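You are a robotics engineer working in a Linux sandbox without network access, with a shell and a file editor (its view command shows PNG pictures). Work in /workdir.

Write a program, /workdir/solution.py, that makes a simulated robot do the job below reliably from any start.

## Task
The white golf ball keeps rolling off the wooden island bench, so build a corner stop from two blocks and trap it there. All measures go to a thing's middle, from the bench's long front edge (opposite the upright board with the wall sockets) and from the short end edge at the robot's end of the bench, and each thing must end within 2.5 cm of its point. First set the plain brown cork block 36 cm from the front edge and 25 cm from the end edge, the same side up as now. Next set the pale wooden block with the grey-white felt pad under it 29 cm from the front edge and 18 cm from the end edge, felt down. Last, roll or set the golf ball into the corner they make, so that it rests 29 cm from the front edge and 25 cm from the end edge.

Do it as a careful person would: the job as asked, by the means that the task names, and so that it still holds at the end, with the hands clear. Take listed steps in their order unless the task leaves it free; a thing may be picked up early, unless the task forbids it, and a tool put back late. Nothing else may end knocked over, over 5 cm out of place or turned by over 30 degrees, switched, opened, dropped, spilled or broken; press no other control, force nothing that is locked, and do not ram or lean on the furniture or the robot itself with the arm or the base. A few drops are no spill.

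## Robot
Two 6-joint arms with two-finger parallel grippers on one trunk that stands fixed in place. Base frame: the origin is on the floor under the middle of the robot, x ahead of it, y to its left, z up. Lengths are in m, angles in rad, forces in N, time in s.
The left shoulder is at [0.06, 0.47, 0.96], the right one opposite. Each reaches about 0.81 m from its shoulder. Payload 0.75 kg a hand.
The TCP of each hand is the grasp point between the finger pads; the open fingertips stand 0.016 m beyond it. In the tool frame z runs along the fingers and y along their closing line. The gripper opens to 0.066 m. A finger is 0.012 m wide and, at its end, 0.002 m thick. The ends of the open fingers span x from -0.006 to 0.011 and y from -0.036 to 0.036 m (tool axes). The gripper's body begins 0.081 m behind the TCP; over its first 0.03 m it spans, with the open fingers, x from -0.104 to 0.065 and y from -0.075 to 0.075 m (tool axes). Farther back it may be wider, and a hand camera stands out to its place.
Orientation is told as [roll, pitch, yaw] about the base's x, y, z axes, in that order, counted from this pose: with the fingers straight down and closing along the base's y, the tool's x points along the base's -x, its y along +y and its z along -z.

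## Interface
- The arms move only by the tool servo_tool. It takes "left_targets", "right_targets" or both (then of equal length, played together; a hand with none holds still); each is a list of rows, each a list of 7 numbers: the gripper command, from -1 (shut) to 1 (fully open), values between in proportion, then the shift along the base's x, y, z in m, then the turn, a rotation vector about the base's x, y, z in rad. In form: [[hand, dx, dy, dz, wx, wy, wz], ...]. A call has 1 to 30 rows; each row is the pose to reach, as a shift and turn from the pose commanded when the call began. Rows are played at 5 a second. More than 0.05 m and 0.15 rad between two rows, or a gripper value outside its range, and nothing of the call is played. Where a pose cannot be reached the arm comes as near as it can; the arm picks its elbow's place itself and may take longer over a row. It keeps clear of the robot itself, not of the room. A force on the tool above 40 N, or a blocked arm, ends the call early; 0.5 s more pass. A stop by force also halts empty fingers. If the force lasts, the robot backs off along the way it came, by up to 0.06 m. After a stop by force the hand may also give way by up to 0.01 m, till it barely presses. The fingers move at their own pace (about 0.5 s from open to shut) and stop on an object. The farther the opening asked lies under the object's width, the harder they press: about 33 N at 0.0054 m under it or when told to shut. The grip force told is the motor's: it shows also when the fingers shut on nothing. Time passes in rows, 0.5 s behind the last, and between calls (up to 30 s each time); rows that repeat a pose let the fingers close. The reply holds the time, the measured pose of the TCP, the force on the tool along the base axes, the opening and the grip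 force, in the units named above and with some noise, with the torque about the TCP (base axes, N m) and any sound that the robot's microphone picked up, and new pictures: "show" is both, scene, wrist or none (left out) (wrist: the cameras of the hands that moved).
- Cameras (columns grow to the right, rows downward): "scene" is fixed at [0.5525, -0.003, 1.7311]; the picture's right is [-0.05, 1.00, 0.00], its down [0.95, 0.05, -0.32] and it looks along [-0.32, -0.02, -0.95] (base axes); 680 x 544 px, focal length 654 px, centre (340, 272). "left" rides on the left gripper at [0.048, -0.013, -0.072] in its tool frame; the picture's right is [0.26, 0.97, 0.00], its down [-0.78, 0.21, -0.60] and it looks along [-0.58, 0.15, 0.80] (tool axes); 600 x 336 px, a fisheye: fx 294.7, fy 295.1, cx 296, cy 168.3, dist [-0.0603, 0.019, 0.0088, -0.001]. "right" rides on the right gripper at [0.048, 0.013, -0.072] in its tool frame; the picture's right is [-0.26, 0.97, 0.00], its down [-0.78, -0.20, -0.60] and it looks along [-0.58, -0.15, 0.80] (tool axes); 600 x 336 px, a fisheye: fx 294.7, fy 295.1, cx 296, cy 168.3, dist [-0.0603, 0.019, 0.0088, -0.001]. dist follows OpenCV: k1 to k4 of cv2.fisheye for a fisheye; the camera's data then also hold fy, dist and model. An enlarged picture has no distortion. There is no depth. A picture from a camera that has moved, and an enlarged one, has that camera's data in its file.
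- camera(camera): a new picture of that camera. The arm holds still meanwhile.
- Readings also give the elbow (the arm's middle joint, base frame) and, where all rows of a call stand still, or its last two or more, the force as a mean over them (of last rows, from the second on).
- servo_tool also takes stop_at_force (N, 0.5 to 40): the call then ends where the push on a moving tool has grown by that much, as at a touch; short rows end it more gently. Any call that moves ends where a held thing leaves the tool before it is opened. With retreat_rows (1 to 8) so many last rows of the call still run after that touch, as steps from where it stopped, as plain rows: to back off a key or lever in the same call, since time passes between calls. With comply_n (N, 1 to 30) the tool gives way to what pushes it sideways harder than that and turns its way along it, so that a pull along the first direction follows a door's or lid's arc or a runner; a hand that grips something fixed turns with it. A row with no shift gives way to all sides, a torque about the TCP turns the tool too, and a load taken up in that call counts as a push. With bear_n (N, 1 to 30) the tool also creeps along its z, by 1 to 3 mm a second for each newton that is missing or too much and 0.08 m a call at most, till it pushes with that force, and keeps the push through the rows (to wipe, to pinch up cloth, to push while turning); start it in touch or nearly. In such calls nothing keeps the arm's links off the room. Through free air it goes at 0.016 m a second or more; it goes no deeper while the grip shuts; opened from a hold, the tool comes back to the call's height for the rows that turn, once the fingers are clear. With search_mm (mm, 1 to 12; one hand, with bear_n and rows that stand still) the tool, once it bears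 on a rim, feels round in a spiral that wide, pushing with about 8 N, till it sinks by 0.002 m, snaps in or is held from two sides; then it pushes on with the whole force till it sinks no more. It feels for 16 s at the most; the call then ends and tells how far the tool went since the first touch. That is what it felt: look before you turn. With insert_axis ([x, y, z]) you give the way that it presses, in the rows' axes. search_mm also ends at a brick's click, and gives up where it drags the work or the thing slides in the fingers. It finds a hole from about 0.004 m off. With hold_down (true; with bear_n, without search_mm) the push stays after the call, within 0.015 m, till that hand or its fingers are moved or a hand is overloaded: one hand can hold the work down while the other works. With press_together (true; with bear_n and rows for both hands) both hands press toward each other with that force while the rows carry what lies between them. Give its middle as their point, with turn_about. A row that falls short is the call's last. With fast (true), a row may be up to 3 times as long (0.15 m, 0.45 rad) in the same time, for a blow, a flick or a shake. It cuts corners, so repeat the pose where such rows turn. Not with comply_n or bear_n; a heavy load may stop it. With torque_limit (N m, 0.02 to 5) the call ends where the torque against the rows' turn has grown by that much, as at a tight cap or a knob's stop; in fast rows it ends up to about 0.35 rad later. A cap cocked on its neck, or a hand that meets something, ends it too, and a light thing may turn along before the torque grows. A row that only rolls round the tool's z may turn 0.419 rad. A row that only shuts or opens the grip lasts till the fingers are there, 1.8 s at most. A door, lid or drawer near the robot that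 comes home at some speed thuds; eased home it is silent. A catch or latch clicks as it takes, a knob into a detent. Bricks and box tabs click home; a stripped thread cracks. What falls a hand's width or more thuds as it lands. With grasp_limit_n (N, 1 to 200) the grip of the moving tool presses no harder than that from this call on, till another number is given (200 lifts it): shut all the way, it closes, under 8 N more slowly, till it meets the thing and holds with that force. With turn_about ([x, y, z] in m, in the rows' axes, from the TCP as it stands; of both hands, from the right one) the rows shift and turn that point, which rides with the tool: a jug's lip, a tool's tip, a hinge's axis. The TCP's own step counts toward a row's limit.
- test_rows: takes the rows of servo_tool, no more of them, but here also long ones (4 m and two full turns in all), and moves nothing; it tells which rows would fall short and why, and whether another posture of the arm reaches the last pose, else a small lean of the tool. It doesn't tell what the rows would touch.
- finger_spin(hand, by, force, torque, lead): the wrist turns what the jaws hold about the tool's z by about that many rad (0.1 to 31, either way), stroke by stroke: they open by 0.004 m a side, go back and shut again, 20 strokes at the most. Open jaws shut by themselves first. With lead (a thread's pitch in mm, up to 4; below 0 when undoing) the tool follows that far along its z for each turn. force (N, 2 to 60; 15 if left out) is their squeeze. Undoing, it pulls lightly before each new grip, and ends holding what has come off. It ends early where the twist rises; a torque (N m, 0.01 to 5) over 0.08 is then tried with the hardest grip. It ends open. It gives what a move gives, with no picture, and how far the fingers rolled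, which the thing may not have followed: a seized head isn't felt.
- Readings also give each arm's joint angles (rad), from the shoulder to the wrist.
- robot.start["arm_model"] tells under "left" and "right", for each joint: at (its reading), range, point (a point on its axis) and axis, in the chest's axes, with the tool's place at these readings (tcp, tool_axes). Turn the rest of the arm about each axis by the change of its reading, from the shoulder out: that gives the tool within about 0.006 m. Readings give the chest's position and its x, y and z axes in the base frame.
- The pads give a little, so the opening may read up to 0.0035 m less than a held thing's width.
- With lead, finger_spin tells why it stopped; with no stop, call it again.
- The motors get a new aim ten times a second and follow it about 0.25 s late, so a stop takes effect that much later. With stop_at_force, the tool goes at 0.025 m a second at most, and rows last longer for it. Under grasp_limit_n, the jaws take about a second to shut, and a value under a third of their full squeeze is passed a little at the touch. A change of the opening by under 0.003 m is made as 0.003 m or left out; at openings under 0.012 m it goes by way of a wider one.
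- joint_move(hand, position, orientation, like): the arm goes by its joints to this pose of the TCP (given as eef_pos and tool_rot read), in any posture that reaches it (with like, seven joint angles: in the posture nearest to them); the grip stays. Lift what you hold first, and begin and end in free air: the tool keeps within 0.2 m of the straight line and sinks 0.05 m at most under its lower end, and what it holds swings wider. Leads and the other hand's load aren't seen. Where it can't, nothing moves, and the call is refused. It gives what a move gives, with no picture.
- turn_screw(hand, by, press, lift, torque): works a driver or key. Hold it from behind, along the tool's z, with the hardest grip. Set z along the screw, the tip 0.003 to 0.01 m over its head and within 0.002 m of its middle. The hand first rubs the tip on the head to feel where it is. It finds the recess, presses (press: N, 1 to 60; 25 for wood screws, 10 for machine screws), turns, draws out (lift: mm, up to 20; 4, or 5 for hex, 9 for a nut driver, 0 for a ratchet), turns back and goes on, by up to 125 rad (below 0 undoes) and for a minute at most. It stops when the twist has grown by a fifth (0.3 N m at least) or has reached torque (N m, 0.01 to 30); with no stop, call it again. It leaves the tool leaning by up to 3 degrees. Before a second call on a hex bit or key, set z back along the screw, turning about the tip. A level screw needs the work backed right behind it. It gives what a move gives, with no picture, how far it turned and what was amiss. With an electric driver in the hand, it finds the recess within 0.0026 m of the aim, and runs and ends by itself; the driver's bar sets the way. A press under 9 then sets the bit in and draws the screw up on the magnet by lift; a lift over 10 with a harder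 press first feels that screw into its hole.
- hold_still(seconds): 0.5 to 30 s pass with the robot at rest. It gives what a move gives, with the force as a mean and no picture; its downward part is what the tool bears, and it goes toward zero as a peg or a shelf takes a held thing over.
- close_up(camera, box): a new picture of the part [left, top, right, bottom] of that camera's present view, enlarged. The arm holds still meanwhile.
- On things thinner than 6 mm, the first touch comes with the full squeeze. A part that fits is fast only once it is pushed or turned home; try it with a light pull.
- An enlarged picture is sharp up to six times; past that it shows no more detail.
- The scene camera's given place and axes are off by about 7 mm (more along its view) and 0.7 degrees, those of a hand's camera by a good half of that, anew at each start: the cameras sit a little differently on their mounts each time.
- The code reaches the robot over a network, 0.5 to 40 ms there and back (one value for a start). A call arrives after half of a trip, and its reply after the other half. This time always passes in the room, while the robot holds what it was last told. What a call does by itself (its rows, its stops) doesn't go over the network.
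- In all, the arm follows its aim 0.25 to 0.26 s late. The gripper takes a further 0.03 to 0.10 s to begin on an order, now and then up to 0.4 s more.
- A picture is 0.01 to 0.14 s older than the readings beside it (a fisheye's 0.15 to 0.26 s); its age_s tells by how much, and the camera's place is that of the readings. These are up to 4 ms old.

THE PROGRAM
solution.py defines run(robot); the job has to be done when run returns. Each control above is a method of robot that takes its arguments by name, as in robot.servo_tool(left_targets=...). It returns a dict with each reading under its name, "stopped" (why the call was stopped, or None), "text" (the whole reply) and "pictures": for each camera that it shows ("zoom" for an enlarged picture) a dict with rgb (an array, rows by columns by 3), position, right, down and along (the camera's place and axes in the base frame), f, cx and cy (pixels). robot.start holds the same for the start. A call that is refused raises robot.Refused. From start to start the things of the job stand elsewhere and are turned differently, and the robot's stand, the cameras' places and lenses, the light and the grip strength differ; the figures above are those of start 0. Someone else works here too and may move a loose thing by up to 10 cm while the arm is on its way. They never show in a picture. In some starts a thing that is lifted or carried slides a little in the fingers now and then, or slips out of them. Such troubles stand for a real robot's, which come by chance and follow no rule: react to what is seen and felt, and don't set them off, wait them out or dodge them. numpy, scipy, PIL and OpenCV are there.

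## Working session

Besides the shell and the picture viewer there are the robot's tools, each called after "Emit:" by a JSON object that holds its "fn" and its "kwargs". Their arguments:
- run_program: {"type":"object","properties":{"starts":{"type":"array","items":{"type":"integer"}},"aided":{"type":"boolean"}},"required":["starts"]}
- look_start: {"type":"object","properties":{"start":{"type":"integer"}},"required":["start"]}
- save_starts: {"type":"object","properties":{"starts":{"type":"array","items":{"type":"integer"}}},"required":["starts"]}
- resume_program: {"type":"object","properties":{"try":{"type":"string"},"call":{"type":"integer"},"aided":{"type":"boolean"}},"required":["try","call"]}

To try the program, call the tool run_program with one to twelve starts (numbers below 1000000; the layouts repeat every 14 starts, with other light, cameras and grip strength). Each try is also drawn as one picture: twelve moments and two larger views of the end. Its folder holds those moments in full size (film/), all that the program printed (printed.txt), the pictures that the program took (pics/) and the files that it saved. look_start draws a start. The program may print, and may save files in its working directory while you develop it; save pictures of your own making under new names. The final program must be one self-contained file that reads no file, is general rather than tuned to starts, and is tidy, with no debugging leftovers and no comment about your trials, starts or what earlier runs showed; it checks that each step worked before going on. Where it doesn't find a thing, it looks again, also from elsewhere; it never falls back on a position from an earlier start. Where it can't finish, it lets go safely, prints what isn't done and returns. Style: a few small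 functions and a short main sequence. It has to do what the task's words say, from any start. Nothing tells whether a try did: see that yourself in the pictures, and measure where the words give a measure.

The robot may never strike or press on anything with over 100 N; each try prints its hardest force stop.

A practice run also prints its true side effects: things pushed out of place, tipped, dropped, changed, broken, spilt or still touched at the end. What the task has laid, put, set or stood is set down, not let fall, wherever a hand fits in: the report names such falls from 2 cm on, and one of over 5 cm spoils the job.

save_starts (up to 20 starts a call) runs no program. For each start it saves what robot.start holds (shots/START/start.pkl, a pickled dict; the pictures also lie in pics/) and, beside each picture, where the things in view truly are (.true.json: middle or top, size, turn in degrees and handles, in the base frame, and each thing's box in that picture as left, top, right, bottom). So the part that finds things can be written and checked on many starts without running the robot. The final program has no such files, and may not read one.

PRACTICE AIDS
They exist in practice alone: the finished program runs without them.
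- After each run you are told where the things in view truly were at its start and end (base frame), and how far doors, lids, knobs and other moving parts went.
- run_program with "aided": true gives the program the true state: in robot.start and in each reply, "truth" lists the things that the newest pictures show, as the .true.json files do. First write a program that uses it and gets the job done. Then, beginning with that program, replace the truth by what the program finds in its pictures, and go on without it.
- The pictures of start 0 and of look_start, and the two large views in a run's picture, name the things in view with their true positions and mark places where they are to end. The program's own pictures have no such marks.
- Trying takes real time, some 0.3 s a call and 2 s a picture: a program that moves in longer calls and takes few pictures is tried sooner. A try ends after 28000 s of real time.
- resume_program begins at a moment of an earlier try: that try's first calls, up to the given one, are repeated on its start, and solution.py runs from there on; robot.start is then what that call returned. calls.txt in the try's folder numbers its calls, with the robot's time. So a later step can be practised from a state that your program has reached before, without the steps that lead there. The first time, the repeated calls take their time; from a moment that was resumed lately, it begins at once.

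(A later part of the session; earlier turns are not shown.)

```bash
cd /workdir; wc -l main.py; cat -n main.py | sed -n 1,380p
```

```text
774 main.py
     1	"""Build a corner stop from the cork block and the felt block and set the golf ball in it.
     2	
     3	The scene camera measures the bench's corner and the three things. A hand's camera guides
     4	each grasp. Every move is measured again afterwards and repeated until the thing is in place.
     5	
     6	A spot is [x, y, yaw, lift] of a thing; a pose is [x, y, z, roll, pitch, yaw] of the point
     7	between a hand's fingertips.
     8	"""
     9	from dataclasses import dataclass, field, replace
    10	from itertools import product
    11	
    12	import cv2
    13	import numpy as np
    14	from scipy.ndimage import gaussian_filter1d, map_coordinates, maximum_filter1d
    15	from scipy.optimize import least_squares
    16	from scipy.spatial.transform import Rotation
    17	
    18	BENCH_Z = 0.88          # height of the bench top
    19	SLAB = 0.04             # its thickness
    20	EASE = 0.003            # its rounded edges show this far inside their places
    21	CLUTTER = 0.065         # height assumed for the other things on it
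    22	
    23	SHOULDER = {"left": np.array([0.06, 0.47, 0.96]), "right": np.array([0.06, -0.47, 0.96])}
    24	PARK = {"left": np.array([0.04, 0.22, 1.08, 0, 0, -1.57]), "right": np.array([0.04, -0.22, 1.08, 0, 0, 1.57])}
    25	LOOKOUT = {"left": np.array([0.27, 0.13, 1.14, 0, 0, 0]), "right": np.array([0.27, -0.15, 1.14, 0, 0, 0])}
    26	REACH = 0.595           # shoulder to wrist, with the elbow still a little bent
    27	MAX_LEAN = np.radians(35)
    28	WRIST = 0.205           # wrist to the point between the fingertips
    29	PINCH = np.array([0.003, 0, 0.005])     # that point from the TCP, in tool axes
    30	OPEN = 0.066
    31	GL=(235,15,190,60)
    32	
    33	TOLERANCE = 0.015       # of the 0.025 allowed, the rest is left for the error of measuring
    34	ROUNDS = 20             # of measuring and moving, at the most
    35	HOVER = 0.10            # from where the hand first looks at a thing
    36	LIFT = 0.03             # things are carried low, round what stands in the way
    37	HIGH_LIFT = 0.085       # and over it only where there is no way round
    38	
    39	
    40	@dataclass(frozen=True)
    41	class Thing:
    42	    name: str
    43	    size: tuple         # of its body, a box with rounded edges
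    44	    rounding: float
    45	    foot: float         # height of the pad under the body
    46	    pinch: float        # height at which it is gripped
    47	    colour: tuple       # least and greatest (warmth, lightness) of its top against the bench
    48	    tints: tuple        # weights of warmth and lightness that make its outline stand out
    49	    goal: tuple         # from the end edge, from the front edge, yaw against the front edge
    50	    play: tuple         # aimed this far beside the goal, to leave the fingers room in the corner
    51	    bleach: float = 0.0     # warmth that it loses in glare
    52	
    53	
    54	CORK = Thing("cork block", size=(0.075, 0.045, 0.035), rounding=0.006, foot=0.0, pinch=0.024,
    55	             colour=((0.0, -1.5), (1, -0.02)), tints=((1, 0), (1, -0.3)), goal=(0.25, 0.36, 0.0), play=(0.0, 0.003, 0.0))
    56	FELT = Thing("felt block", size=(0.068, 0.040, 0.031), rounding=0.007, foot=0.007, pinch=0.026,
    57	             colour=((-0.15, -0.06), (1, 1.5)), tints=((1, 0.3),), bleach=0.3, goal=(0.18, 0.29, np.pi / 2), play=(-0.004, 0.0, 0.0))
    58	BALL = Thing("golf ball", size=(0.0427, 0.0427, 0.0427), rounding=0.02135, foot=0.0, pinch=0.0215,
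    59	             colour=((-1.5, -0.2), (-0.1, 1.5)), tints=((-1, 0.2),), goal=(0.25, 0.29, 0.0), play=(0.002, -0.003, 0.0))
    60	THINGS = (CORK, FELT, BALL)
    61	
    62	
    63	class Retry(Exception):
    64	    """A step did not work; the bench has to be looked at anew."""
    65	
    66	
    67	def heading(angle):
    68	    return np.stack([np.cos(angle), np.sin(angle)], -1)
    69	
    70	
    71	def wrap(angle, period=2 * np.pi):
    72	    return (angle + period / 2) % period - period / 2
    73	
    74	
    75	def distance(a, b):
    76	    return np.linalg.norm(a[:2] - b[:2])
    77	
    78	
    79	def tool_axes(pose):
    80	    return Rotation.from_euler("xyz", pose[..., 3:]).as_matrix() * [-1, 1, -1]
    81	
    82	
    83	# ---------------------------------------------------------------- seeing
    84	
    85	def project(cam, points):
    86	    q = (points - cam["position"]) @ np.array([cam["right"], cam["down"], cam["along"]]).T
    87	    r = np.maximum(np.hypot(q[..., 0], q[..., 1]), 1e-9)
    88	    angle = np.minimum(np.arctan2(r, q[..., 2]), 1.5)
    89	    fisheye = cam.get("model") == "fisheye"
    90	    spread = angle * np.polyval([*cam["dist"][::-1], 1.0], angle ** 2) if fisheye else np.tan(angle)
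    91	    return q[..., :2] * (spread / r)[..., None] * [cam["f"], cam.get("fy", cam["f"])] + [cam["cx"], cam["cy"]]
    92	
    93	
    94	def mesh(low, high, cell):
    95	    return np.moveaxis(np.mgrid[low[0]:high[0]:cell, low[1]:high[1]:cell], 0, -1)
    96	
    97	
    98	def level(points, height=0.0):
    99	    """Points of the bench's plane as points in space, at a height over it."""
   100	    return np.insert(points, 2, BENCH_Z + height, axis=-1)
   101	
   102	
   103	class View:
   104	    """A picture laid out on a plane, as warmth and lightness against the bench's wood.
   105	
   106	    The plane is the bench's, or else it goes through a given point and faces the camera.
   107	    """
   108	
   109	    def __init__(self, cam, corner=None, facing=None):
   110	        self.cam, self.eye = cam, np.array(cam["position"], float)
   111	        if facing is None:
   112	            self.origin, self.axes, self.cell = np.array([0, 0, BENCH_Z]), np.eye(3), 0.0015
   113	            self.grid = mesh((0.12, -0.5), (0.8, 0.45), self.cell)
   114	        else:
   115	            turn, _ = Rotation.align_vectors([[0, 0, 1]], [self.eye - facing])
   116	            self.origin, self.axes, self.cell = facing, turn.as_matrix(), 0.001
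   117	            self.grid = mesh((-0.12, -0.12), (0.12, 0.12), self.cell)
   118	        warm, light, _ = self.colours(level(self.grid if corner is None else corner[:2] + mesh((0, 0), (0.45, 0.45), 0.003)))
   119	        lit = light > np.nanpercentile(light, 75) - 0.4
   120	        wood = lit & (warm > np.percentile(warm[lit], 75) - 0.1)
   121	        self.warm, self.light, self.glare = self.colours(self.origin + self.grid @ self.axes[:2])
   122	        self.warm -= np.median(warm[wood])
   123	        self.light -= np.median(light[wood])
   124	
   125	    def colours(self, points):
   126	        """Warmth, lightness and glare at these points. Glare is where overexposure has bleached the warmth."""
   127	        rgb = cv2.GaussianBlur(self.cam["rgb"].astype(np.float32), (0, 0), 0.7)
   128	        rgb = cv2.remap(rgb, project(self.cam, points).astype(np.float32), None, cv2.INTER_LINEAR, borderValue=(np.nan,) * 3)
   129	        green, blue = np.log(rgb[..., 1] + 8), np.log(rgb[..., 2] + 8)
   130	        return green - blue, green, np.clip((rgb[..., 1] - GL[0]) / GL[1], 0, 1) * np.clip((rgb[..., 2] - GL[2]) / GL[3], 0, 1)
   131	
   132	    def at(self, image, points):
   133	        return map_coordinates(image, np.moveaxis((points - self.grid[0, 0]) / self.cell, -1, 0), order=1, cval=np.nan)
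   134	
   135	    def step(self, image, points, outward):
   136	        """How much the image falls off across these points."""
   137	        return np.nan_to_num(self.at(image, points - outward) - self.at(image, points + outward))
   138	
   139	    def contrast(self, thing, points, outward):
   140	        """How much more like this thing the inside of these points looks than their outside."""
   141	        warmer, lighter = (self.step(image, points, outward) for image in (self.warm + thing.bleach * self.glare, self.light))
   142	        return np.max([a * warmer + b * lighter for a, b in thing.tints], 0)
   143	
   144	    def looks_like(self, thing, places):
   145	        """Whether the thing's top, were it at these places, would show in its own colour."""
   146	        patches = self.flatten(level(places, thing.foot + thing.size[2]))[:, None] + 0.004 * SPHERE[::10, :2]
   147	        colours = np.stack([self.at(image, patches).mean(1) for image in (self.warm + thing.bleach * self.glare, self.light)], -1)
   148	        return ((colours > thing.colour[0]) & (colours < thing.colour[1])).all(1)
   149	
   150	    def flatten(self, points):
   151	        """Where points in space appear in the plane."""
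   152	        eye, rays = self.axes @ (self.eye - self.origin), (points - self.eye) @ self.axes.T
   153	        return eye[:2] - rays[..., :2] * eye[2] / np.minimum(rays[..., 2:], -0.005)
   154	
   155	
   156	def find_bench(view):
   157	    """[x, y, yaw] of the corner between the bench's front edge and its end edge, or None."""
   158	    wooden = ((view.warm > -0.1) & (view.light > -0.5)).astype(np.float32)
   159	
   160	    def votes(outward):
   161	        wood = lambda d: np.nan_to_num(view.at(wooden, view.grid + d * outward))
   162	        cooler, darker = (view.step(image, view.grid, 0.003 * outward) for image in (view.warm, view.light))
   163	        return np.tanh(np.maximum(cooler / 0.15, darker / 0.5)) * wood(-0.012), np.maximum(wood(0.02), wood(0.05))
   164	
   165	    def lengths(weights, normal):
   166	        index = np.rint((view.grid @ normal).ravel() * 1000 + 1500).astype(int)
   167	        return gaussian_filter1d(np.bincount(index, weights.ravel(), 3000), 1.2) * view.cell ** 2 * 1000
   168	
   169	    (front, past_front), (end, past_end) = votes(np.array([0, -1])), votes(np.array([-1, 0]))
   170	    yaw = max(np.arange(-0.25, 0.25, 0.003),
   171	              key=lambda a: lengths(front - past_front, heading(a + np.pi / 2)).max() + lengths(end, heading(a)).max())
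   172	    along, across = axes = heading(np.array([yaw, yaw + np.pi / 2]))
   173	    front = lengths(front - past_front, across)
   174	    inward = view.grid @ across - (front.argmax() - 1500) / 1000
   175	    whole = lengths(end * (inward > 0), along)
   176	    # Frame and shelf show past the end edge, but not next to the corner.
   177	    best = np.argmax(lengths((end - past_end) * (np.abs(inward - 0.04) < 0.035), along) + 0.1 * whole)
   178	    if front.max() < 0.03 or whole[best] < 0.15:
   179	        return None
   180	    corner = (np.array([best, front.argmax()]) - 1500) / 1000
   181	    # Seen from outside, the outline is the slab's lower edge.
   182	    corner += np.maximum(corner - axes @ view.eye[:2], 0) * SLAB / (view.eye[2] - BENCH_Z)
   183	    return np.r_[(corner - EASE) @ axes, yaw]
   184	
   185	
   186	LEVELS = np.linspace(-1, 1, 160)
   187	SPHERE = np.c_[heading(2.4 * np.arange(160)) * np.sqrt(1 - LEVELS ** 2)[:, None], LEVELS]
   188	CUBE = np.array(list(product((-1, 1), repeat=3)))
   189	
   190	
   191	def silhouette(view, thing, x, y, yaw, lift=0.0, roll=0.0, pitch=0.0):
   192	    """The polygon that a thing covers in a view."""
   193	    body = (CUBE * (np.array(thing.size) / 2 - thing.rounding))[:, None] + SPHERE * thing.rounding
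   194	    points = Rotation.from_euler("xyz", [roll, pitch, yaw]).apply(body.reshape(-1, 3))
   195	    points += [x, y, BENCH_Z + lift + thing.foot + thing.size[2] / 2]
   196	    flat = view.flatten(points)
   197	    return flat[cv2.convexHull(flat.astype(np.float32), returnPoints=False)[:, 0]]
   198	
   199	
   200	def normals_of(sides):
   201	    return sides[..., ::-1] * [1, -1] / np.linalg.norm(sides, axis=-1, keepdims=True)
   202	
   203	
   204	def rim(polygon, count):
   205	    """Evenly spaced points on a polygon and its outward normals there."""
   206	    ring = np.vstack([polygon, polygon[:1]])
   207	    run = np.r_[0, np.cumsum(np.linalg.norm(np.diff(ring, axis=0), axis=1))]
   208	    spaced = np.linspace(0, run[-1], count, endpoint=False)
   209	    at = lambda d: np.stack([np.interp((spaced + d) % run[-1], run, axis) for axis in ring.T], -1)
   210	    return at(0), normals_of(at(0.001) - at(-0.001))
   211	
   212	
   213	def outside(polygon, points):
   214	    normals = normals_of(np.roll(polygon, -1, 0) - polygon)
   215	    return (points @ normals.T - (normals * polygon).sum(1)).max(1)
   216	
   217	
   218	def search(view, thing, low, high, yaws):
   219	    """The few spots between two corners, with one of these yaws, at which the thing's outline shows best."""
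   220	    shifts = np.array(list(product(np.arange(-0.014, 0.015, 0.004), repeat=2)))
   221	    found = []
   222	    for tile in map(np.array, product(*(np.arange(a + 0.016, b + 0.015, 0.032) for a, b in zip(low, high)))):
   223	        places = (tile + shifts)[view.looks_like(thing, tile + shifts)]
   224	        moved = view.flatten(level(places, thing.pinch)) - view.flatten(level(tile, thing.pinch))
   225	        for yaw in yaws[:1 if thing is BALL else None] if len(places) else ():
   226	            points, normals = rim(silhouette(view, thing, *tile, yaw), 32)
   227	            scores = np.clip(view.contrast(thing, points + moved[:, None], 0.005 * normals) / 0.12, -1, 1).mean(1)
   228	            found.append((scores.max(), np.r_[places[scores.argmax()], yaw, 0]))
   229	    best = []
   230	    for score, spot in sorted(found, key=lambda entry: -entry[0]):
   231	        if score > 0.3 and all(distance(spot, other) > 0.015 for other in best):
   232	            best.append(spot)
   233	    return best[:3]
   234	
   235	
   236	def fit_outline(view, thing, start):
   237	    """The spot near `start` that fits the thing's outline, and the share of the outline that shows there."""
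   238	    fit = start = np.r_[start, 0, 0]
   239	    for reach in (0.010, 0.007, 0.005, 0.003):
   240	        points, normals = rim(silhouette(view, thing, *fit), 90)
   241	        along = np.arange(-reach, reach, 0.00025)
   242	        rays = points[:, None] + along[:, None] * normals[:, None]
   243	        steps = view.contrast(thing, rays, 1.5 * view.cell * normals[:, None])
   244	        steps = np.minimum(steps, 0.12) * (steps == maximum_filter1d(steps, 17))
   245	        edge = rays[np.arange(len(rays)), (steps * (2 - np.abs(along) / reach)).argmax(1)]
   246	        clear = (steps.max(1) > 0.04) & (view.at(view.light, edge + 0.004 * normals) > -0.75)
   247	        if clear.mean() < 0.3:
   248	            return fit[:4], 0
   249	        misfit = lambda p: np.r_[np.arcsinh(outside(silhouette(view, thing, *p), edge[clear]) / view.cell),
   250	                                 (p - start) / [0.01, 0.01, 0.1, 0.004, 0.025, 0.025]]
   251	        fit = least_squares(misfit, fit, x_scale=[0.01, 0.01, 0.2, 0.01, 0.2, 0.2], max_nfev=10).x
   252	    return fit[:4], np.mean(clear & (np.abs(outside(silhouette(view, thing, *fit), edge)) < 0.002))
   253	
   254	
   255	def find(view, thing, low, high, yaws):
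   256	    """The best fit of the thing between two corners, and the share of its outline that shows."""
   257	    fits = [fit_outline(view, thing, start) for start in search(view, thing, low, high, yaws)]
   258	    fits = [(spot, share) for spot, share in fits if view.looks_like(thing, spot[None, :2])[0]]
   259	    return max(fits, key=lambda fit: fit[1], default=(None, 0))
   260	
   261	
   262	def find_mount(cam, pose):
   263	    """How well the open fingers' tips show, and the shift of the hand's camera that they tell (tool axes)."""
   264	    image = np.log(cv2.GaussianBlur(cam["rgb"][..., 0].astype(np.float32), (0, 0), 1) + 8)
   265	    at = lambda pixels: map_coordinates(image, [pixels[..., 1], pixels[..., 0]], order=1, mode="nearest")
   266	    tip = np.array([[0.0142, 0.0466, -0.013], [0.008, 0.033, 0.017], [-0.002, 0.033, 0.017], [-0.0068, 0.033, -0.013]])
   267	    shift = np.zeros(3)
   268	    for size, gap in ((0.002, 5), (0.0005, 2)):
   269	        shifts, score = shift + size * np.array(list(product(range(-7, 8), repeat=3))), 0
   270	        for side in (1, -1):
   271	            pixels = project(cam, pose[:3] + (tip * [1, side, 1] - PINCH - shifts[:, None]) @ tool_axes(pose).T)
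   272	            sides = np.diff(pixels, axis=1)[:, :, None]
   273	            points = pixels[:, :-1, None] + sides * np.linspace(0.1, 0.9, 8)[:, None]
   274	            outward = -side * gap * normals_of(sides)
   275	            score = score + np.clip(at(points + outward) - at(points - outward), -1.2, 1.2).mean((1, 2))
   276	        shift = shifts[score.argmax()]
   277	    return score.max(), shift
   278	
   279	
   280	@dataclass
   281	class Bench:
   282	    """The bench as last measured: its corner, the spots of the three things, and what else stands on it."""
   283	    view: View
   284	    corner: np.ndarray
   285	    spots: dict = field(default_factory=dict)
   286	    free: np.ndarray = None     # over the view, the distance to the nearest clutter
   287	
   288	    @property
   289	    def axes(self):
   290	        return heading(self.corner[2] + np.array([0, np.pi / 2]))
   291	
   292	    def spot(self, from_end, from_front, yaw):
   293	        return np.r_[self.corner[:2] + [from_end, from_front] @ self.axes, self.corner[2] + yaw, 0]
   294	
   295	    def measures(self, points):
   296	        """Distances from the end edge and from the front edge."""
   297	        return (points[..., :2] - self.corner[:2]) @ self.axes.T
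   298	
   299	    def find(self, view, thing, least=0.6):
   300	        spot, share = find(view, thing, self.corner[:2] - 0.01, self.corner[:2] + [0.45, 0.62], np.arange(0, np.pi, np.pi / 15))
   301	        LOG("fit", thing.name, spot, float(share))
   302	        return np.r_[view.flatten(level(spot[:2], spot[3])), spot[2], 0] if share >= least else None
   303	
   304	    def map_clutter(self):
   305	        view = self.view
   306	        taken = ((view.warm < -0.15) | (view.light < -0.8)) & (self.measures(view.grid).min(-1) > 0.01)
   307	        for thing, spot in self.spots.items():
   308	            taken[taken] = outside(silhouette(view, thing, *spot), view.grid[taken]) > 0.008
   309	        taken = cv2.morphologyEx(taken.astype(np.uint8), cv2.MORPH_OPEN, np.ones((4, 4)))
   310	        self.free = cv2.distanceTransform(1 - taken, cv2.DIST_L2, 5) * view.cell
   311	
   312	    def gaps(self, points, but):
   313	        """The distances of points from everything on the bench but one thing."""
   314	        beside = np.nan_to_num(self.view.at(self.free, points[..., :2]), nan=1)
   315	        gaps = [np.maximum(beside, points[..., 2] - BENCH_Z - CLUTTER)]
   316	        gaps += [gap_to(thing, spot, points) for thing, spot in self.spots.items() if thing is not but]
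   317	        return np.min(gaps, 0)
   318	
   319	    def target(self, thing):
   320	        return self.spot(*np.add(thing.goal, thing.play))
   321	
   322	    def miss(self, thing):
   323	        return distance(self.spots[thing], self.spot(*thing.goal))
   324	
   325	    def loose(self, but):
   326	        """The other things that aren't at their goals yet."""
   327	        return [thing for thing in self.spots if thing is not but and self.miss(thing) > TOLERANCE]
   328	
   329	
   330	# ---------------------------------------------------------------- planning
   331	
   332	@dataclass(frozen=True)
   333	class Grip:
   334	    side: str
   335	    yaw: float          # the way the hand faces
   336	    lean: float         # of the fingers towards that way, for reach
   337	    ahead: float        # of the thing's middle
   338	    opening: float = OPEN
   339	
   340	    def pose(self, thing, spot):
   341	        return np.r_[spot[:2] + self.ahead * heading(self.yaw), BENCH_Z + spot[3] + thing.pinch, 0, -self.lean, self.yaw]
   342	
   343	    def facing(self, turn):
   344	        return replace(self, yaw=self.yaw + turn)
   345	
   346	
   347	@dataclass(frozen=True)
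   348	class Move:
   349	    thing: Thing
   350	    target: np.ndarray
   351	    take: Grip
   352	    leave: Grip
   353	    cost: float
   354	
   355	
   356	def hull_size(thing):
   357	    return np.array([thing.size[0] + thing.foot / 3, thing.size[1] + thing.foot * 0.7, thing.size[2] + thing.foot])
   358	
   359	
   360	def gap_to(thing, spot, points):
   361	    half = hull_size(thing) / 2
   362	    local = (points - [*spot[:2], BENCH_Z + half[2]]) @ Rotation.from_euler("z", spot[2]).as_matrix()
   363	    beyond = np.abs(local) - half + thing.rounding
   364	    return np.linalg.norm(np.maximum(beyond, 0), axis=-1) + np.minimum(beyond.max(-1), 0) - thing.rounding
   365	
   366	
   367	def thing_points(thing, spots):
   368	    """Points round the lower part of a thing, at each of several spots."""
   369	    ring = heading(np.linspace(0, 2 * np.pi, 24, endpoint=False))
   370	    if thing is not BALL:
   371	        ring = ring / np.abs(ring).max(1, keepdims=True)
   372	    ring = ring * hull_size(thing)[:2] / 2
   373	    body = np.vstack([np.c_[ring * scale, np.full(24, z)] for scale, z in ((0, 0), (0.7 if thing is BALL else 1, 0.006), (1, 0.02))])
   374	    spots = np.atleast_2d(spots)
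   375	    turned = body @ Rotation.from_euler("z", -spots[:, 2:3]).as_matrix()
   376	    return turned + np.c_[spots[:, :2], BENCH_Z + spots[:, 3]][:, None]
   377	
   378	
   379	def hand_points(poses, opening):
   380	    """Points on the fingers, the hand's camera and the gripper's body, at each of several poses."""
```

```bash
cd /workdir; cat -n main.py | sed -n 381,760p; cat wrapper.py build.sh
```

```text
   381	    fingers = [(x * (0.006 + 0.19 * up), side * (opening / 2 + out * (0.003 + 0.45 * up)), 0.011 - up)
   382	               for up, x, side, out in product(np.arange(0, 0.08, 0.008), (-1, 0, 1), (-1, 1), (0, 1))]
   383	    camera = list(product((0.036, 0.054), (-0.022, 0, 0.022), (-0.071,)))
   384	    body = list(product(np.linspace(-0.107, 0.062, 6), np.linspace(-0.075, 0.075, 7), (-0.086,)))
   385	    poses = np.atleast_2d(poses)
   386	    return poses[:, None, :3] + np.array(fingers + camera + body) @ tool_axes(poses).transpose(0, 2, 1)
   387	
   388	
   389	def raised(pose, height):
   390	    return pose + [0, 0, height, 0, 0, 0]
   391	
   392	
   393	def backed(pose, standoff):
   394	    """The pose drawn back along the fingers, and a little to the camera's side so that the thing stays in view."""
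   395	    return pose + np.r_[tool_axes(pose) @ [0.3 * standoff, 0, -standoff], 0, 0, 0]
   396	
   397	
   398	def stretch(side, poses):
   399	    poses = np.array(poses)
   400	    return np.linalg.norm(poses[:, :3] - WRIST * tool_axes(poses)[..., 2] - SHOULDER[side], axis=1)
   401	
   402	
   403	def outward(side, place):
   404	    return np.arctan2(*(place[:2] - SHOULDER[side][:2])[::-1])
   405	
   406	
   407	def grips(bench, arm, thing, spot, margin, taking):
   408	    """All the ways in which this arm can take or leave a thing at a spot, with their costs."""
   409	    facing = outward(arm.side, spot)
   410	    turns = np.linspace(-1.5, 1.5, 19) if thing is BALL else wrap(spot[2] - facing + np.array([0, np.pi]))
   411	    widest, narrowest = (OPEN, thing.size[1] + 0.012) if taking else (thing.size[1] + 0.014, thing.size[1] + 0.007)
   412	    costs = {}
   413	    for turn, lean, ahead in product(turns, np.linspace(0, MAX_LEAN, 8), [0] if thing is BALL else [0, -0.012, 0.012]):
   414	        grip = Grip(arm.side, facing + turn, lean, ahead)
   415	        pose = grip.pose(thing, spot + arm.offset)
   416	        far = stretch(arm.side, [raised(pose, LIFT), backed(pose, HOVER)]).max()
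   417	        if abs(turn) > 2.0 or far > REACH:
   418	            continue
   419	        way_in = [backed(grip.pose(thing, spot), standoff) for standoff in ((0, 0.015, 0.03, 0.05) if taking else (0,))]
   420	        room = bench.gaps(hand_points(way_in, widest), thing).min()
   421	        opening = np.clip(widest + 2 * (room - 0.010), narrowest, widest)
   422	        if bench.gaps(hand_points(way_in, opening), thing).min() > margin:
   423	            cost = 0.6 * lean + 0.1 * turn ** 2 + 15 * abs(ahead) + 25 * max(far - 0.57, 0) + 120 * max(0.016 - room, 0)
   424	            costs[replace(grip, opening=opening)] = cost
   425	    return costs
   426	
   427	
   428	def plan_route(bench, arm, thing, ahead, start, end):
   429	    """The poses by which a held thing goes from one resting pose to another, low and clear of the rest, and their cost."""
   430	    def path(vias):
   431	        corners = [start, *vias, end]
   432	        return np.vstack([np.linspace(a, b, 10) for a, b in zip(corners, corners[1:])])
   433	
   434	    def room(poses):
   435	        poses = poses - np.r_[arm.offset[[0, 1, 3]], 0, 0, arm.offset[2]]
   436	        spots = np.c_[poses[:, :2] - ahead * heading(poses[:, 5]), poses[:, 5], poses[:, 2] - BENCH_Z - thing.pinch]
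   437	        points = np.hstack([thing_points(thing, spots), hand_points(poses, thing.size[1])])
   438	        return bench.gaps(points + [0, 0, LIFT / 2], thing).min(1)
   439	
   440	    def cost(vias):
   441	        poses = path(vias)
   442	        steps = np.linalg.norm(np.diff(poses, axis=0) * [1, 1, 1, 0.1, 0.1, 0.1], axis=1)
   443	        trouble = (2000 * np.maximum(0.022 - room(poses), 0) ** 2
   444	                   + 1500 * np.maximum(stretch(arm.side, raised(poses, LIFT)) - 0.58, 0) ** 2
   445	                   + 20 * np.maximum(0.06 - bench.measures(poses).min(1), 0))
   446	        return steps @ (1 + 10 * (trouble[1:] + trouble[:-1])) + 0.3 * trouble.max()
   447	
   448	    straight = np.linspace(start, end, 4)[1:3]
   449	    guesses = [straight]
   450	    if thing is BALL:
   451	        guesses.append(np.c_[straight[:, :4], [[-MAX_LEAN, outward(arm.side, end)]] * 2])
   452	    vias = min((guess + [x, y, 0, 0, 0, 0] for guess in guesses for x, y in product(np.arange(-0.15, 0.151, 0.05), repeat=2)), key=cost)
   453	    nudges = np.diag([0.01, 0.01, 0, 0, 0.04 * (thing is BALL), 0.1] * 2).reshape(-1, 2, 6)
   454	    for size, nudge in product((3, 3, 2, 1, 1, 1), nudges[nudges.any((1, 2))]):
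   455	        tries = [vias + sign * size * nudge for sign in (1, -1)]
   456	        vias = min([vias] + [guess for guess in tries if not nudge[:, 4].any() or np.abs(guess[:, 4]).max() <= MAX_LEAN], key=cost)
   457	    LOG("route", room(path(vias)).min(), stretch(arm.side, raised(path(vias), LIFT)).max(), cost(vias), vias[:, [0, 1, 4, 5]].ravel())
   458	    if room(path(vias)).min() < min(0, room(np.array([start, end])).min() - 0.003):
   459	        return raised(np.array([start, end]), HIGH_LIFT), cost(vias) + 5
   460	    return raised(np.array([start, *vias, end]), LIFT), cost(vias)
   461	
   462	
   463	def moves(bench, arms, thing, start, target, margin):
   464	    """Each arm's cheapest move of a thing from one spot to another. A block has to keep its lean in the hand."""
   465	    for arm in arms.values():
   466	        takes = grips(bench, arm, thing, start, margin, taking=True)
   467	        leaves = grips(bench, arm, thing, target, margin, taking=False) if takes else {}
   468	        ways = [Move(thing, target, take, leave, takes[take] + leaves[leave] + 0.1 * abs(leave.yaw - take.yaw))
   469	                for take, leave in product(takes, leaves)
   470	                if thing is BALL or (take.lean, take.ahead) == (leave.lean, leave.ahead)]
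   471	        yield from sorted(ways, key=lambda move: move.cost)[:1]
   472	
   473	
   474	def best_move(bench, arms, choices):
   475	    """Of the cheapest few moves, the one that costs least with its route."""
   476	    def total(move):
   477	        arm, thing = arms[move.take.side], move.thing
   478	        start, end = move.take.pose(thing, bench.spots[thing] + arm.offset), move.leave.pose(thing, move.target + arm.offset)
   479	        return move.cost + plan_route(bench, arm, thing, move.take.ahead, start, end)[1]
   480	
   481	    return min(sorted(choices, key=lambda move: move.cost)[:4], key=total)
   482	
   483	
   484	def free_spots(bench, thing):
   485	    """Spots clear of the goals and of other things, those that both arms reach best first."""
   486	    yaws = [0] if thing is BALL else [0, np.pi / 4, np.pi / 2, -np.pi / 4]
   487	    spots = [bench.spot(*measures) for measures in product(np.arange(0.07, 0.2, 0.03), np.arange(0.07, 0.45, 0.03), yaws)]
   488	    goals = [bench.target(other) for other in THINGS if other is not thing]
   489	    spots = [spot for spot in spots if min(distance(spot, goal) for goal in goals) > 0.095
   490	             and bench.gaps(thing_points(thing, spot), thing).min() > 0.025]
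   491	    return sorted(spots, key=lambda spot: distance(spot, np.array([0.35, 0])) + 0.3 * distance(spot, bench.spots[thing]))
   492	
   493	
   494	def moves_to_goal(bench, arms, thing, margin):
   495	    """The moves straight to a thing's goal, or else to a spot from where it can be taken on to it."""
   496	    start, goal = bench.spots[thing], bench.target(thing)
   497	    if any(gap_to(other, bench.spots[other], thing_points(thing, goal)).min() < 0.008 for other in bench.loose(thing)):
   498	        return []
   499	    return list(moves(bench, arms, thing, start, goal, margin)) or [
   500	        replace(first, cost=first.cost + 2 * second.cost) for spot in free_spots(bench, thing)[:40]
   501	        for first, second in product(moves(bench, arms, thing, start, spot, margin), moves(bench, arms, thing, spot, goal, margin))]
   502	
   503	
   504	def plan_move(bench, arms, thing):
   505	    """The next move for a thing, or None. It may be one that takes another thing out of its way."""
   506	    nearness = lambda spot: min(distance(spot, bench.spots[thing]), distance(spot, bench.target(thing)))
   507	    loose = sorted(bench.loose(thing), key=lambda other: nearness(bench.spots[other]))
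   508	    cleared = replace(bench, spots={other: spot for other, spot in bench.spots.items() if other not in loose})
   509	    for margin in (0.002, -0.005):
   510	        choices = moves_to_goal(bench, arms, thing, margin)
   511	        for other in loose if not choices and moves_to_goal(cleared, arms, thing, margin) else ():
   512	            aside = [spot for spot in free_spots(bench, other) if nearness(spot) > 0.13][:20]
   513	            choices = choices or [move for spot in aside for move in moves(bench, arms, other, bench.spots[other], spot, margin)]
   514	        if choices:
   515	            return best_move(bench, arms, choices)
   516	    return None
   517	
   518	
   519	# ---------------------------------------------------------------- moving
   520	
   521	class Arm:
   522	    def __init__(self, robot, side):
   523	        self.robot, self.side, self.reply = robot, side, robot.start
   524	        self.opening = OPEN
   525	        self.aim = PARK[side]           # the pose last commanded, which the soft arm trails
   526	        self.aim = self.pose()
   527	        self.mount = (0, np.zeros(3))
   528	        self.offset = np.zeros(4)       # a spot as this arm finds it, less the same spot in the scene camera
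   529	
   530	    def read(self, name):
   531	        return np.array(self.reply[f"{self.side}_{name}"], float)
   532	
   533	    def pose(self):
   534	        pose = np.r_[self.read("eef_pos"), self.read("tool_rot")]
   535	        pose[:3] += tool_axes(pose) @ PINCH
   536	        pose[5] = self.aim[5] + wrap(pose[5] - self.aim[5])
   537	        return pose
   538	
   539	    def row(self, pose):
   540	        old, new = tool_axes(self.aim), tool_axes(pose)
   541	        shift = pose[:3] - self.aim[:3] - (new - old) @ PINCH
   542	        turn = Rotation.from_matrix(new @ old.T).as_rotvec()
   543	        return [float(value) for value in (2 * self.opening / OPEN - 1, *shift, *turn)]
   544	
   545	    def play(self, pose, pace, rest, show):
   546	        """Command a straight move to a pose; returns why it was stopped, if it was."""
   547	        change = pose - self.aim
   548	        count = 1 + int(max(np.linalg.norm(change[:3]), np.abs(change[3:]).sum() * 0.3) / pace)
   549	        poses = list(np.linspace(self.aim, pose, count + 1)[1:]) + [pose] * rest
   550	        for batch in (poses[first:first + 30] for first in range(0, len(poses), 30)):
   551	            try:
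   552	                self.reply = self.robot.servo_tool(**{f"{self.side}_targets": [self.row(step) for step in batch]}, show=show)
   553	            except self.robot.Refused as refusal:
   554	                return f"refused: {refusal}"
   555	            self.aim = self.pose() if self.reply["stopped"] else batch[-1]
   556	            if self.reply["stopped"]:
   557	                return self.reply["stopped"]
   558	        return None
   559	
   560	    def go(self, pose, pace=0.035, rest=2, show="none"):
   561	        """Move at `pace` metres a row. Friction alone can stop a stretched arm, so a stop by force gets one slow retry."""
   562	        stopped = self.play(pose, pace, rest, show)
   563	        if stopped and "force" in stopped:
   564	            stopped = self.play(pose, 0.008, rest, show)
   565	        if stopped:
   566	            raise Retry(f"the {self.side} arm stopped: {stopped}")
   567	
   568	    def settle(self, pose, within, pace=0.02):
   569	        """Bring the measured pose, not only the commanded one, to this pose."""
   570	        for gain in [1] + [0.8] * 7:
   571	            error = pose - self.pose()
   572	            if np.abs(error * [1, 1, 0.6, 0.1, 0.1, 0.1]).max() < within:
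   573	                return
   574	            self.go(self.aim + error * [gain, gain, 1, gain, gain, gain], pace=pace, rest=3)
   575	            if self.pose()[2] - self.aim[2] > 0.02 or distance(self.pose(), self.aim) > 0.03:
   576	                raise Retry(f"the {self.side} hand is held up")
   577	
   578	    def set_opening(self, *openings):
   579	        for self.opening in openings:
   580	            self.go(self.aim)
   581	
   582	    def holds(self, thing):
   583	        return self.opening == 0 and -0.008 < self.read("gripper_width") - thing.size[1] < 0.006
   584	
   585	    def picture(self):
   586	        """A picture of the hand's camera, with the camera's place corrected by the fingertips in it."""
   587	        self.go(self.aim, rest=0, show="wrist")
   588	        cam, pose = self.reply["pictures"][self.side], self.pose()
   589	        if self.opening == OPEN:
   590	            self.mount = max(self.mount, find_mount(cam, pose), key=lambda mount: mount[0])
   591	            LOG("mount", self.mount)
   592	        return dict(cam, position=cam["position"] + tool_axes(pose) @ self.mount[1])
   593	
   594	    def look(self, corner, thing, near, reach=0.0):
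   595	        """The thing's spot as this hand sees it: close to `near`, or anywhere within `reach` of that."""
   596	        view = View(self.picture(), corner, level(near[:2], 0.02))
   597	        LOG("look", thing.name, near, float(reach))
   598	        if reach:
   599	            spot, share = find(view, thing, near[:2] - reach, near[:2] + reach, np.add(near[2], [0, -0.15, 0.15]))
   600	        else:
   601	            spot, share = fit_outline(view, thing, near)
   602	        LOG("fit", thing.name, spot, float(share))
   603	        if share < 0.5:
   604	            raise Retry(f"the {thing.name} is not where it was")
   605	        return spot
   606	
   607	    def park(self):
   608	        """Open the hand, lift it off the bench and take it out of the scene camera's view."""
   609	        if distance(self.aim, PARK[self.side]) < 0.001:
   610	            return
   611	        if self.opening == 0:
   612	            self.set_opening(min(self.read("gripper_width") + 0.012, OPEN))
   613	        if self.aim[2] < BENCH_Z + 0.1:
   614	            clear = raised(self.pose(), LIFT + 0.01)
   615	            self.go(clear, pace=0.012, rest=0)
   616	            self.go(backed(clear, HOVER), pace=0.02, rest=0)
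   617	        self.opening = OPEN
   618	        self.go(PARK[self.side] + [0, 0, max(self.aim[2] - PARK[self.side][2], 0), 0, 0, 0], rest=0)
   619	
   620	
   621	def scene_view(robot):
   622	    return View(robot.camera(camera="scene")["pictures"]["scene"])
   623	
   624	
   625	def views(robot, arms):
   626	    """Views of the bench with the offsets of their cameras: the scene camera twice, then each hand's from above."""
   627	    for _ in range(2):
   628	        yield scene_view(robot), 0
   629	    for arm in (arms["right"], arms["left"]):
   630	        arm.go(LOOKOUT[arm.side])
   631	        view = View(arm.picture())
   632	        arm.park()
   633	        yield view, arm.offset
   634	
   635	
   636	def survey(robot, arms, corner):
   637	    """Park the hands and measure the things on the bench, and its corner if that isn't known yet."""
   638	    for arm in arms.values():
   639	        arm.park()
   640	    bench = None
   641	    for view, offset in views(robot, arms):
   642	        corner = find_bench(view) if corner is None else corner
   643	        if corner is None:
   644	            continue
   645	        bench = bench or Bench(view, corner)
   646	        for thing in THINGS:
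   647	            if thing not in bench.spots and (spot := bench.find(view, thing)) is not None:
   648	                bench.spots[thing] = (spot - offset) * [1, 1, 1, 0]
   649	        if len(bench.spots) == len(THINGS):
   650	            break
   651	    if bench is None:
   652	        raise Retry("the bench's corner is not in sight")
   653	    bench.map_clutter()
   654	    LOG("bench", bench.corner, {t.name: (bench.measures(s), s) for t, s in bench.spots.items()})
   655	    return bench
   656	
   657	
   658	def confirm(robot, bench, things, within=0.012):
   659	    """Give up the step if the scene camera shows one of these things away from its spot."""
   660	    view = scene_view(robot)
   661	    for thing in things:
   662	        spot = bench.find(view, thing, least=0.8)
   663	        if spot is not None and distance(spot, bench.spots[thing]) > within:
   664	            raise Retry(f"the {thing.name} has moved")
   665	
   666	
   667	def take(bench, arm, thing, grip):
   668	    """Close in on a thing, looking again on the way, and grip it. Returns how far off the grip sits (tool axes)."""
   669	    expected = bench.spots[thing] + arm.offset
   670	    hover = backed(grip.pose(thing, expected), HOVER)
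   671	    arm.go(raised(hover, 0.02), rest=0)
   672	    arm.settle(hover, within=0.006)
   673	    spot = arm.look(bench.corner, thing, expected, reach=0.048)
   674	    if distance(spot, expected) > 0.02:
   675	        arm.park()
   676	        confirm(arm.robot, bench, [thing])
   677	        arm.offset[:2] = (spot - bench.spots[thing])[:2]
   678	        raise Retry(f"the {arm.side} hand finds the {thing.name} away from where the scene camera shows it")
   679	    for standoff in (HOVER, 0.06, 0.03):
   680	        if thing is not BALL:
   681	            grip = grip.facing(wrap(spot[2] - grip.yaw, np.pi))
   682	        arm.settle(backed(grip.pose(thing, spot), standoff), within=0.002 + 0.03 * standoff)
   683	        spot = arm.look(bench.corner, thing, spot)
   684	        if standoff < HOVER and arm.opening != grip.opening:
   685	            arm.set_opening(grip.opening)
   686	    confirm(arm.robot, bench, [other for other in bench.spots if other is not thing])
   687	    arm.settle(grip.pose(thing, spot), within=0.003)
   688	    arm.offset = spot - bench.spots[thing]
   689	    arm.offset[2] = 0 if thing is BALL else wrap(arm.offset[2], np.pi)
   690	    LOG("offset", arm.offset)
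   691	    arm.set_opening(thing.size[1] + 0.004, 0)
   692	    LOG("grip", (arm.pose() - grip.pose(thing, spot)) * 1000, arm.read("gripper_width") * 1.0, arm.read("grasp_force") * 1.0)
   693	    if not arm.holds(thing):
   694	        raise Retry(f"the fingers did not close on the {thing.name}")
   695	    return (arm.pose() - grip.pose(thing, spot))[:3] @ tool_axes(arm.pose()) * [1, 0, 1]
   696	
   697	
   698	def carry(bench, arm, thing, grip, end):
   699	    start = raised(arm.pose(), end[2] - arm.pose()[2])
   700	    for pose in plan_route(bench, arm, thing, grip.ahead, start, end)[0]:
   701	        arm.go(pose, pace=0.012)
   702	        if not arm.holds(thing):
   703	            raise Retry(f"the {thing.name} slipped out")
   704	
   705	
   706	def lower(arm, thing, pose):
   707	    """Lower the held thing until the bench bears it: the tool stays behind its command and sinks no more."""
   708	    arm.go(arm.aim + (pose - arm.pose()) * [1, 1, 0, 1, 1, 1], pace=0.008)
   709	    stalls = 0
   710	    for _ in range(40):
   711	        before = arm.pose()
   712	        aloft = stalls == 0 or before[2] - arm.aim[2] < -0.008
   713	        arm.go(raised(arm.aim, -0.004) + (pose - before) * [0.5, 0.5, 0, 0, 0, 0] * aloft)
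   714	        if not arm.holds(thing):
   715	            raise Retry(f"the {thing.name} slipped out")
   716	        now = arm.pose()[2]
   717	        stalls = stalls + 1 if before[2] - now < 0.0015 else 0
   718	        LOG("down", (arm.pose() - pose) * 1000, (arm.aim - pose)[2] * 1000, arm.read("contact_force"))
   719	        if stalls >= 2 and now - arm.aim[2] > 0.006 + np.clip(now - pose[2], 0, 0.012):
   720	            break
   721	    if now - pose[2] > 0.022:
   722	        raise Retry(f"something lies under the {thing.name}")
   723	    arm.go(raised(arm.aim, 0.008))
   724	
   725	
   726	def make_move(bench, arm, move):
   727	    """Take a thing, carry it and set it down; if it can't be set down there, put it back."""
   728	    thing = move.thing
   729	    slack = take(bench, arm, thing, move.take)
   730	    start = arm.pose()
   731	    end = move.leave.facing(arm.offset[2]).pose(thing, move.target + arm.offset)
   732	    end[:3] += tool_axes(end) @ slack
   733	    try:
   734	        carry(bench, arm, thing, move.leave, end)
   735	        lower(arm, thing, end)
   736	    except Retry:
   737	        if arm.holds(thing):
   738	            carry(bench, arm, thing, move.take, start)
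   739	            lower(arm, thing, start)
   740	        raise
   741	    arm.set_opening(thing.size[1] + 0.002, move.leave.opening)
   742	
   743	
   744	def in_place(bench, thing, fussy):
   745	    """Whether a thing is at its goal. A block just set down is held to a closer limit, for the sake of what follows."""
   746	    if thing not in bench.spots:
   747	        return False
   748	    spot, target = bench.spots[thing], bench.target(thing)
   749	    if thing is not BALL and fussy and (distance(spot, target) > 0.010 or abs(wrap(spot[2] - target[2], np.pi)) > 0.2):
   750	        return False
   751	    return bench.miss(thing) < TOLERANCE
   752	
   753	
   754	def run(robot):
   755	    arms = {side: Arm(robot, side) for side in SHOULDER}
   756	    corner, todo, moved = None, THINGS, []
   757	    for rounds_left in reversed(range(ROUNDS)):
   758	        try:
   759	            bench = survey(robot, arms, corner)
   760	            corner = bench.corner


import pickle as _p, time as _t
_REC = []
def _f(v):
    if isinstance(v, np.ndarray): return np.array2string(v, precision=4 if np.abs(v).max() < 7 else 1, suppress_small=True)
    if isinstance(v, dict): return "{" + ", ".join(f"{k}: {_f(x)}" for k, x in v.items()) + "}"
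    if isinstance(v, tuple): return "(" + " ".join(_f(x) for x in v) + ")"
    if isinstance(v, Grip): return f"<{v.side} yaw {np.degrees(v.yaw):.0f} lean {np.degrees(v.lean):.0f} ahead {v.ahead} open {v.opening:.3f}>"
    if isinstance(v, float): return f"{v:.3f}"
    return str(v)
def LOG(*a): _REC.append(("log", " ".join(_f(x) for x in a)))
class _Spy:
    def __init__(s, robot): s._r = robot; s.start = robot.start; s.Refused = robot.Refused; _REC.append(("start", {}, robot.start))
    def __getattr__(s, n):
        def call(**kw):
            r = getattr(s._r, n)(**kw); _REC.append((n, kw, r)); return r
        return call
_run = run
def run(robot):
    t0 = _t.process_time()
    try: _run(_Spy(robot))
    finally:
        LOG("cpu", _t.process_time() - t0)
        _p.dump(_REC, open("log.pkl", "wb"))
cat main.py wrapper.py > solution.py && python3 -c "import solution"
```

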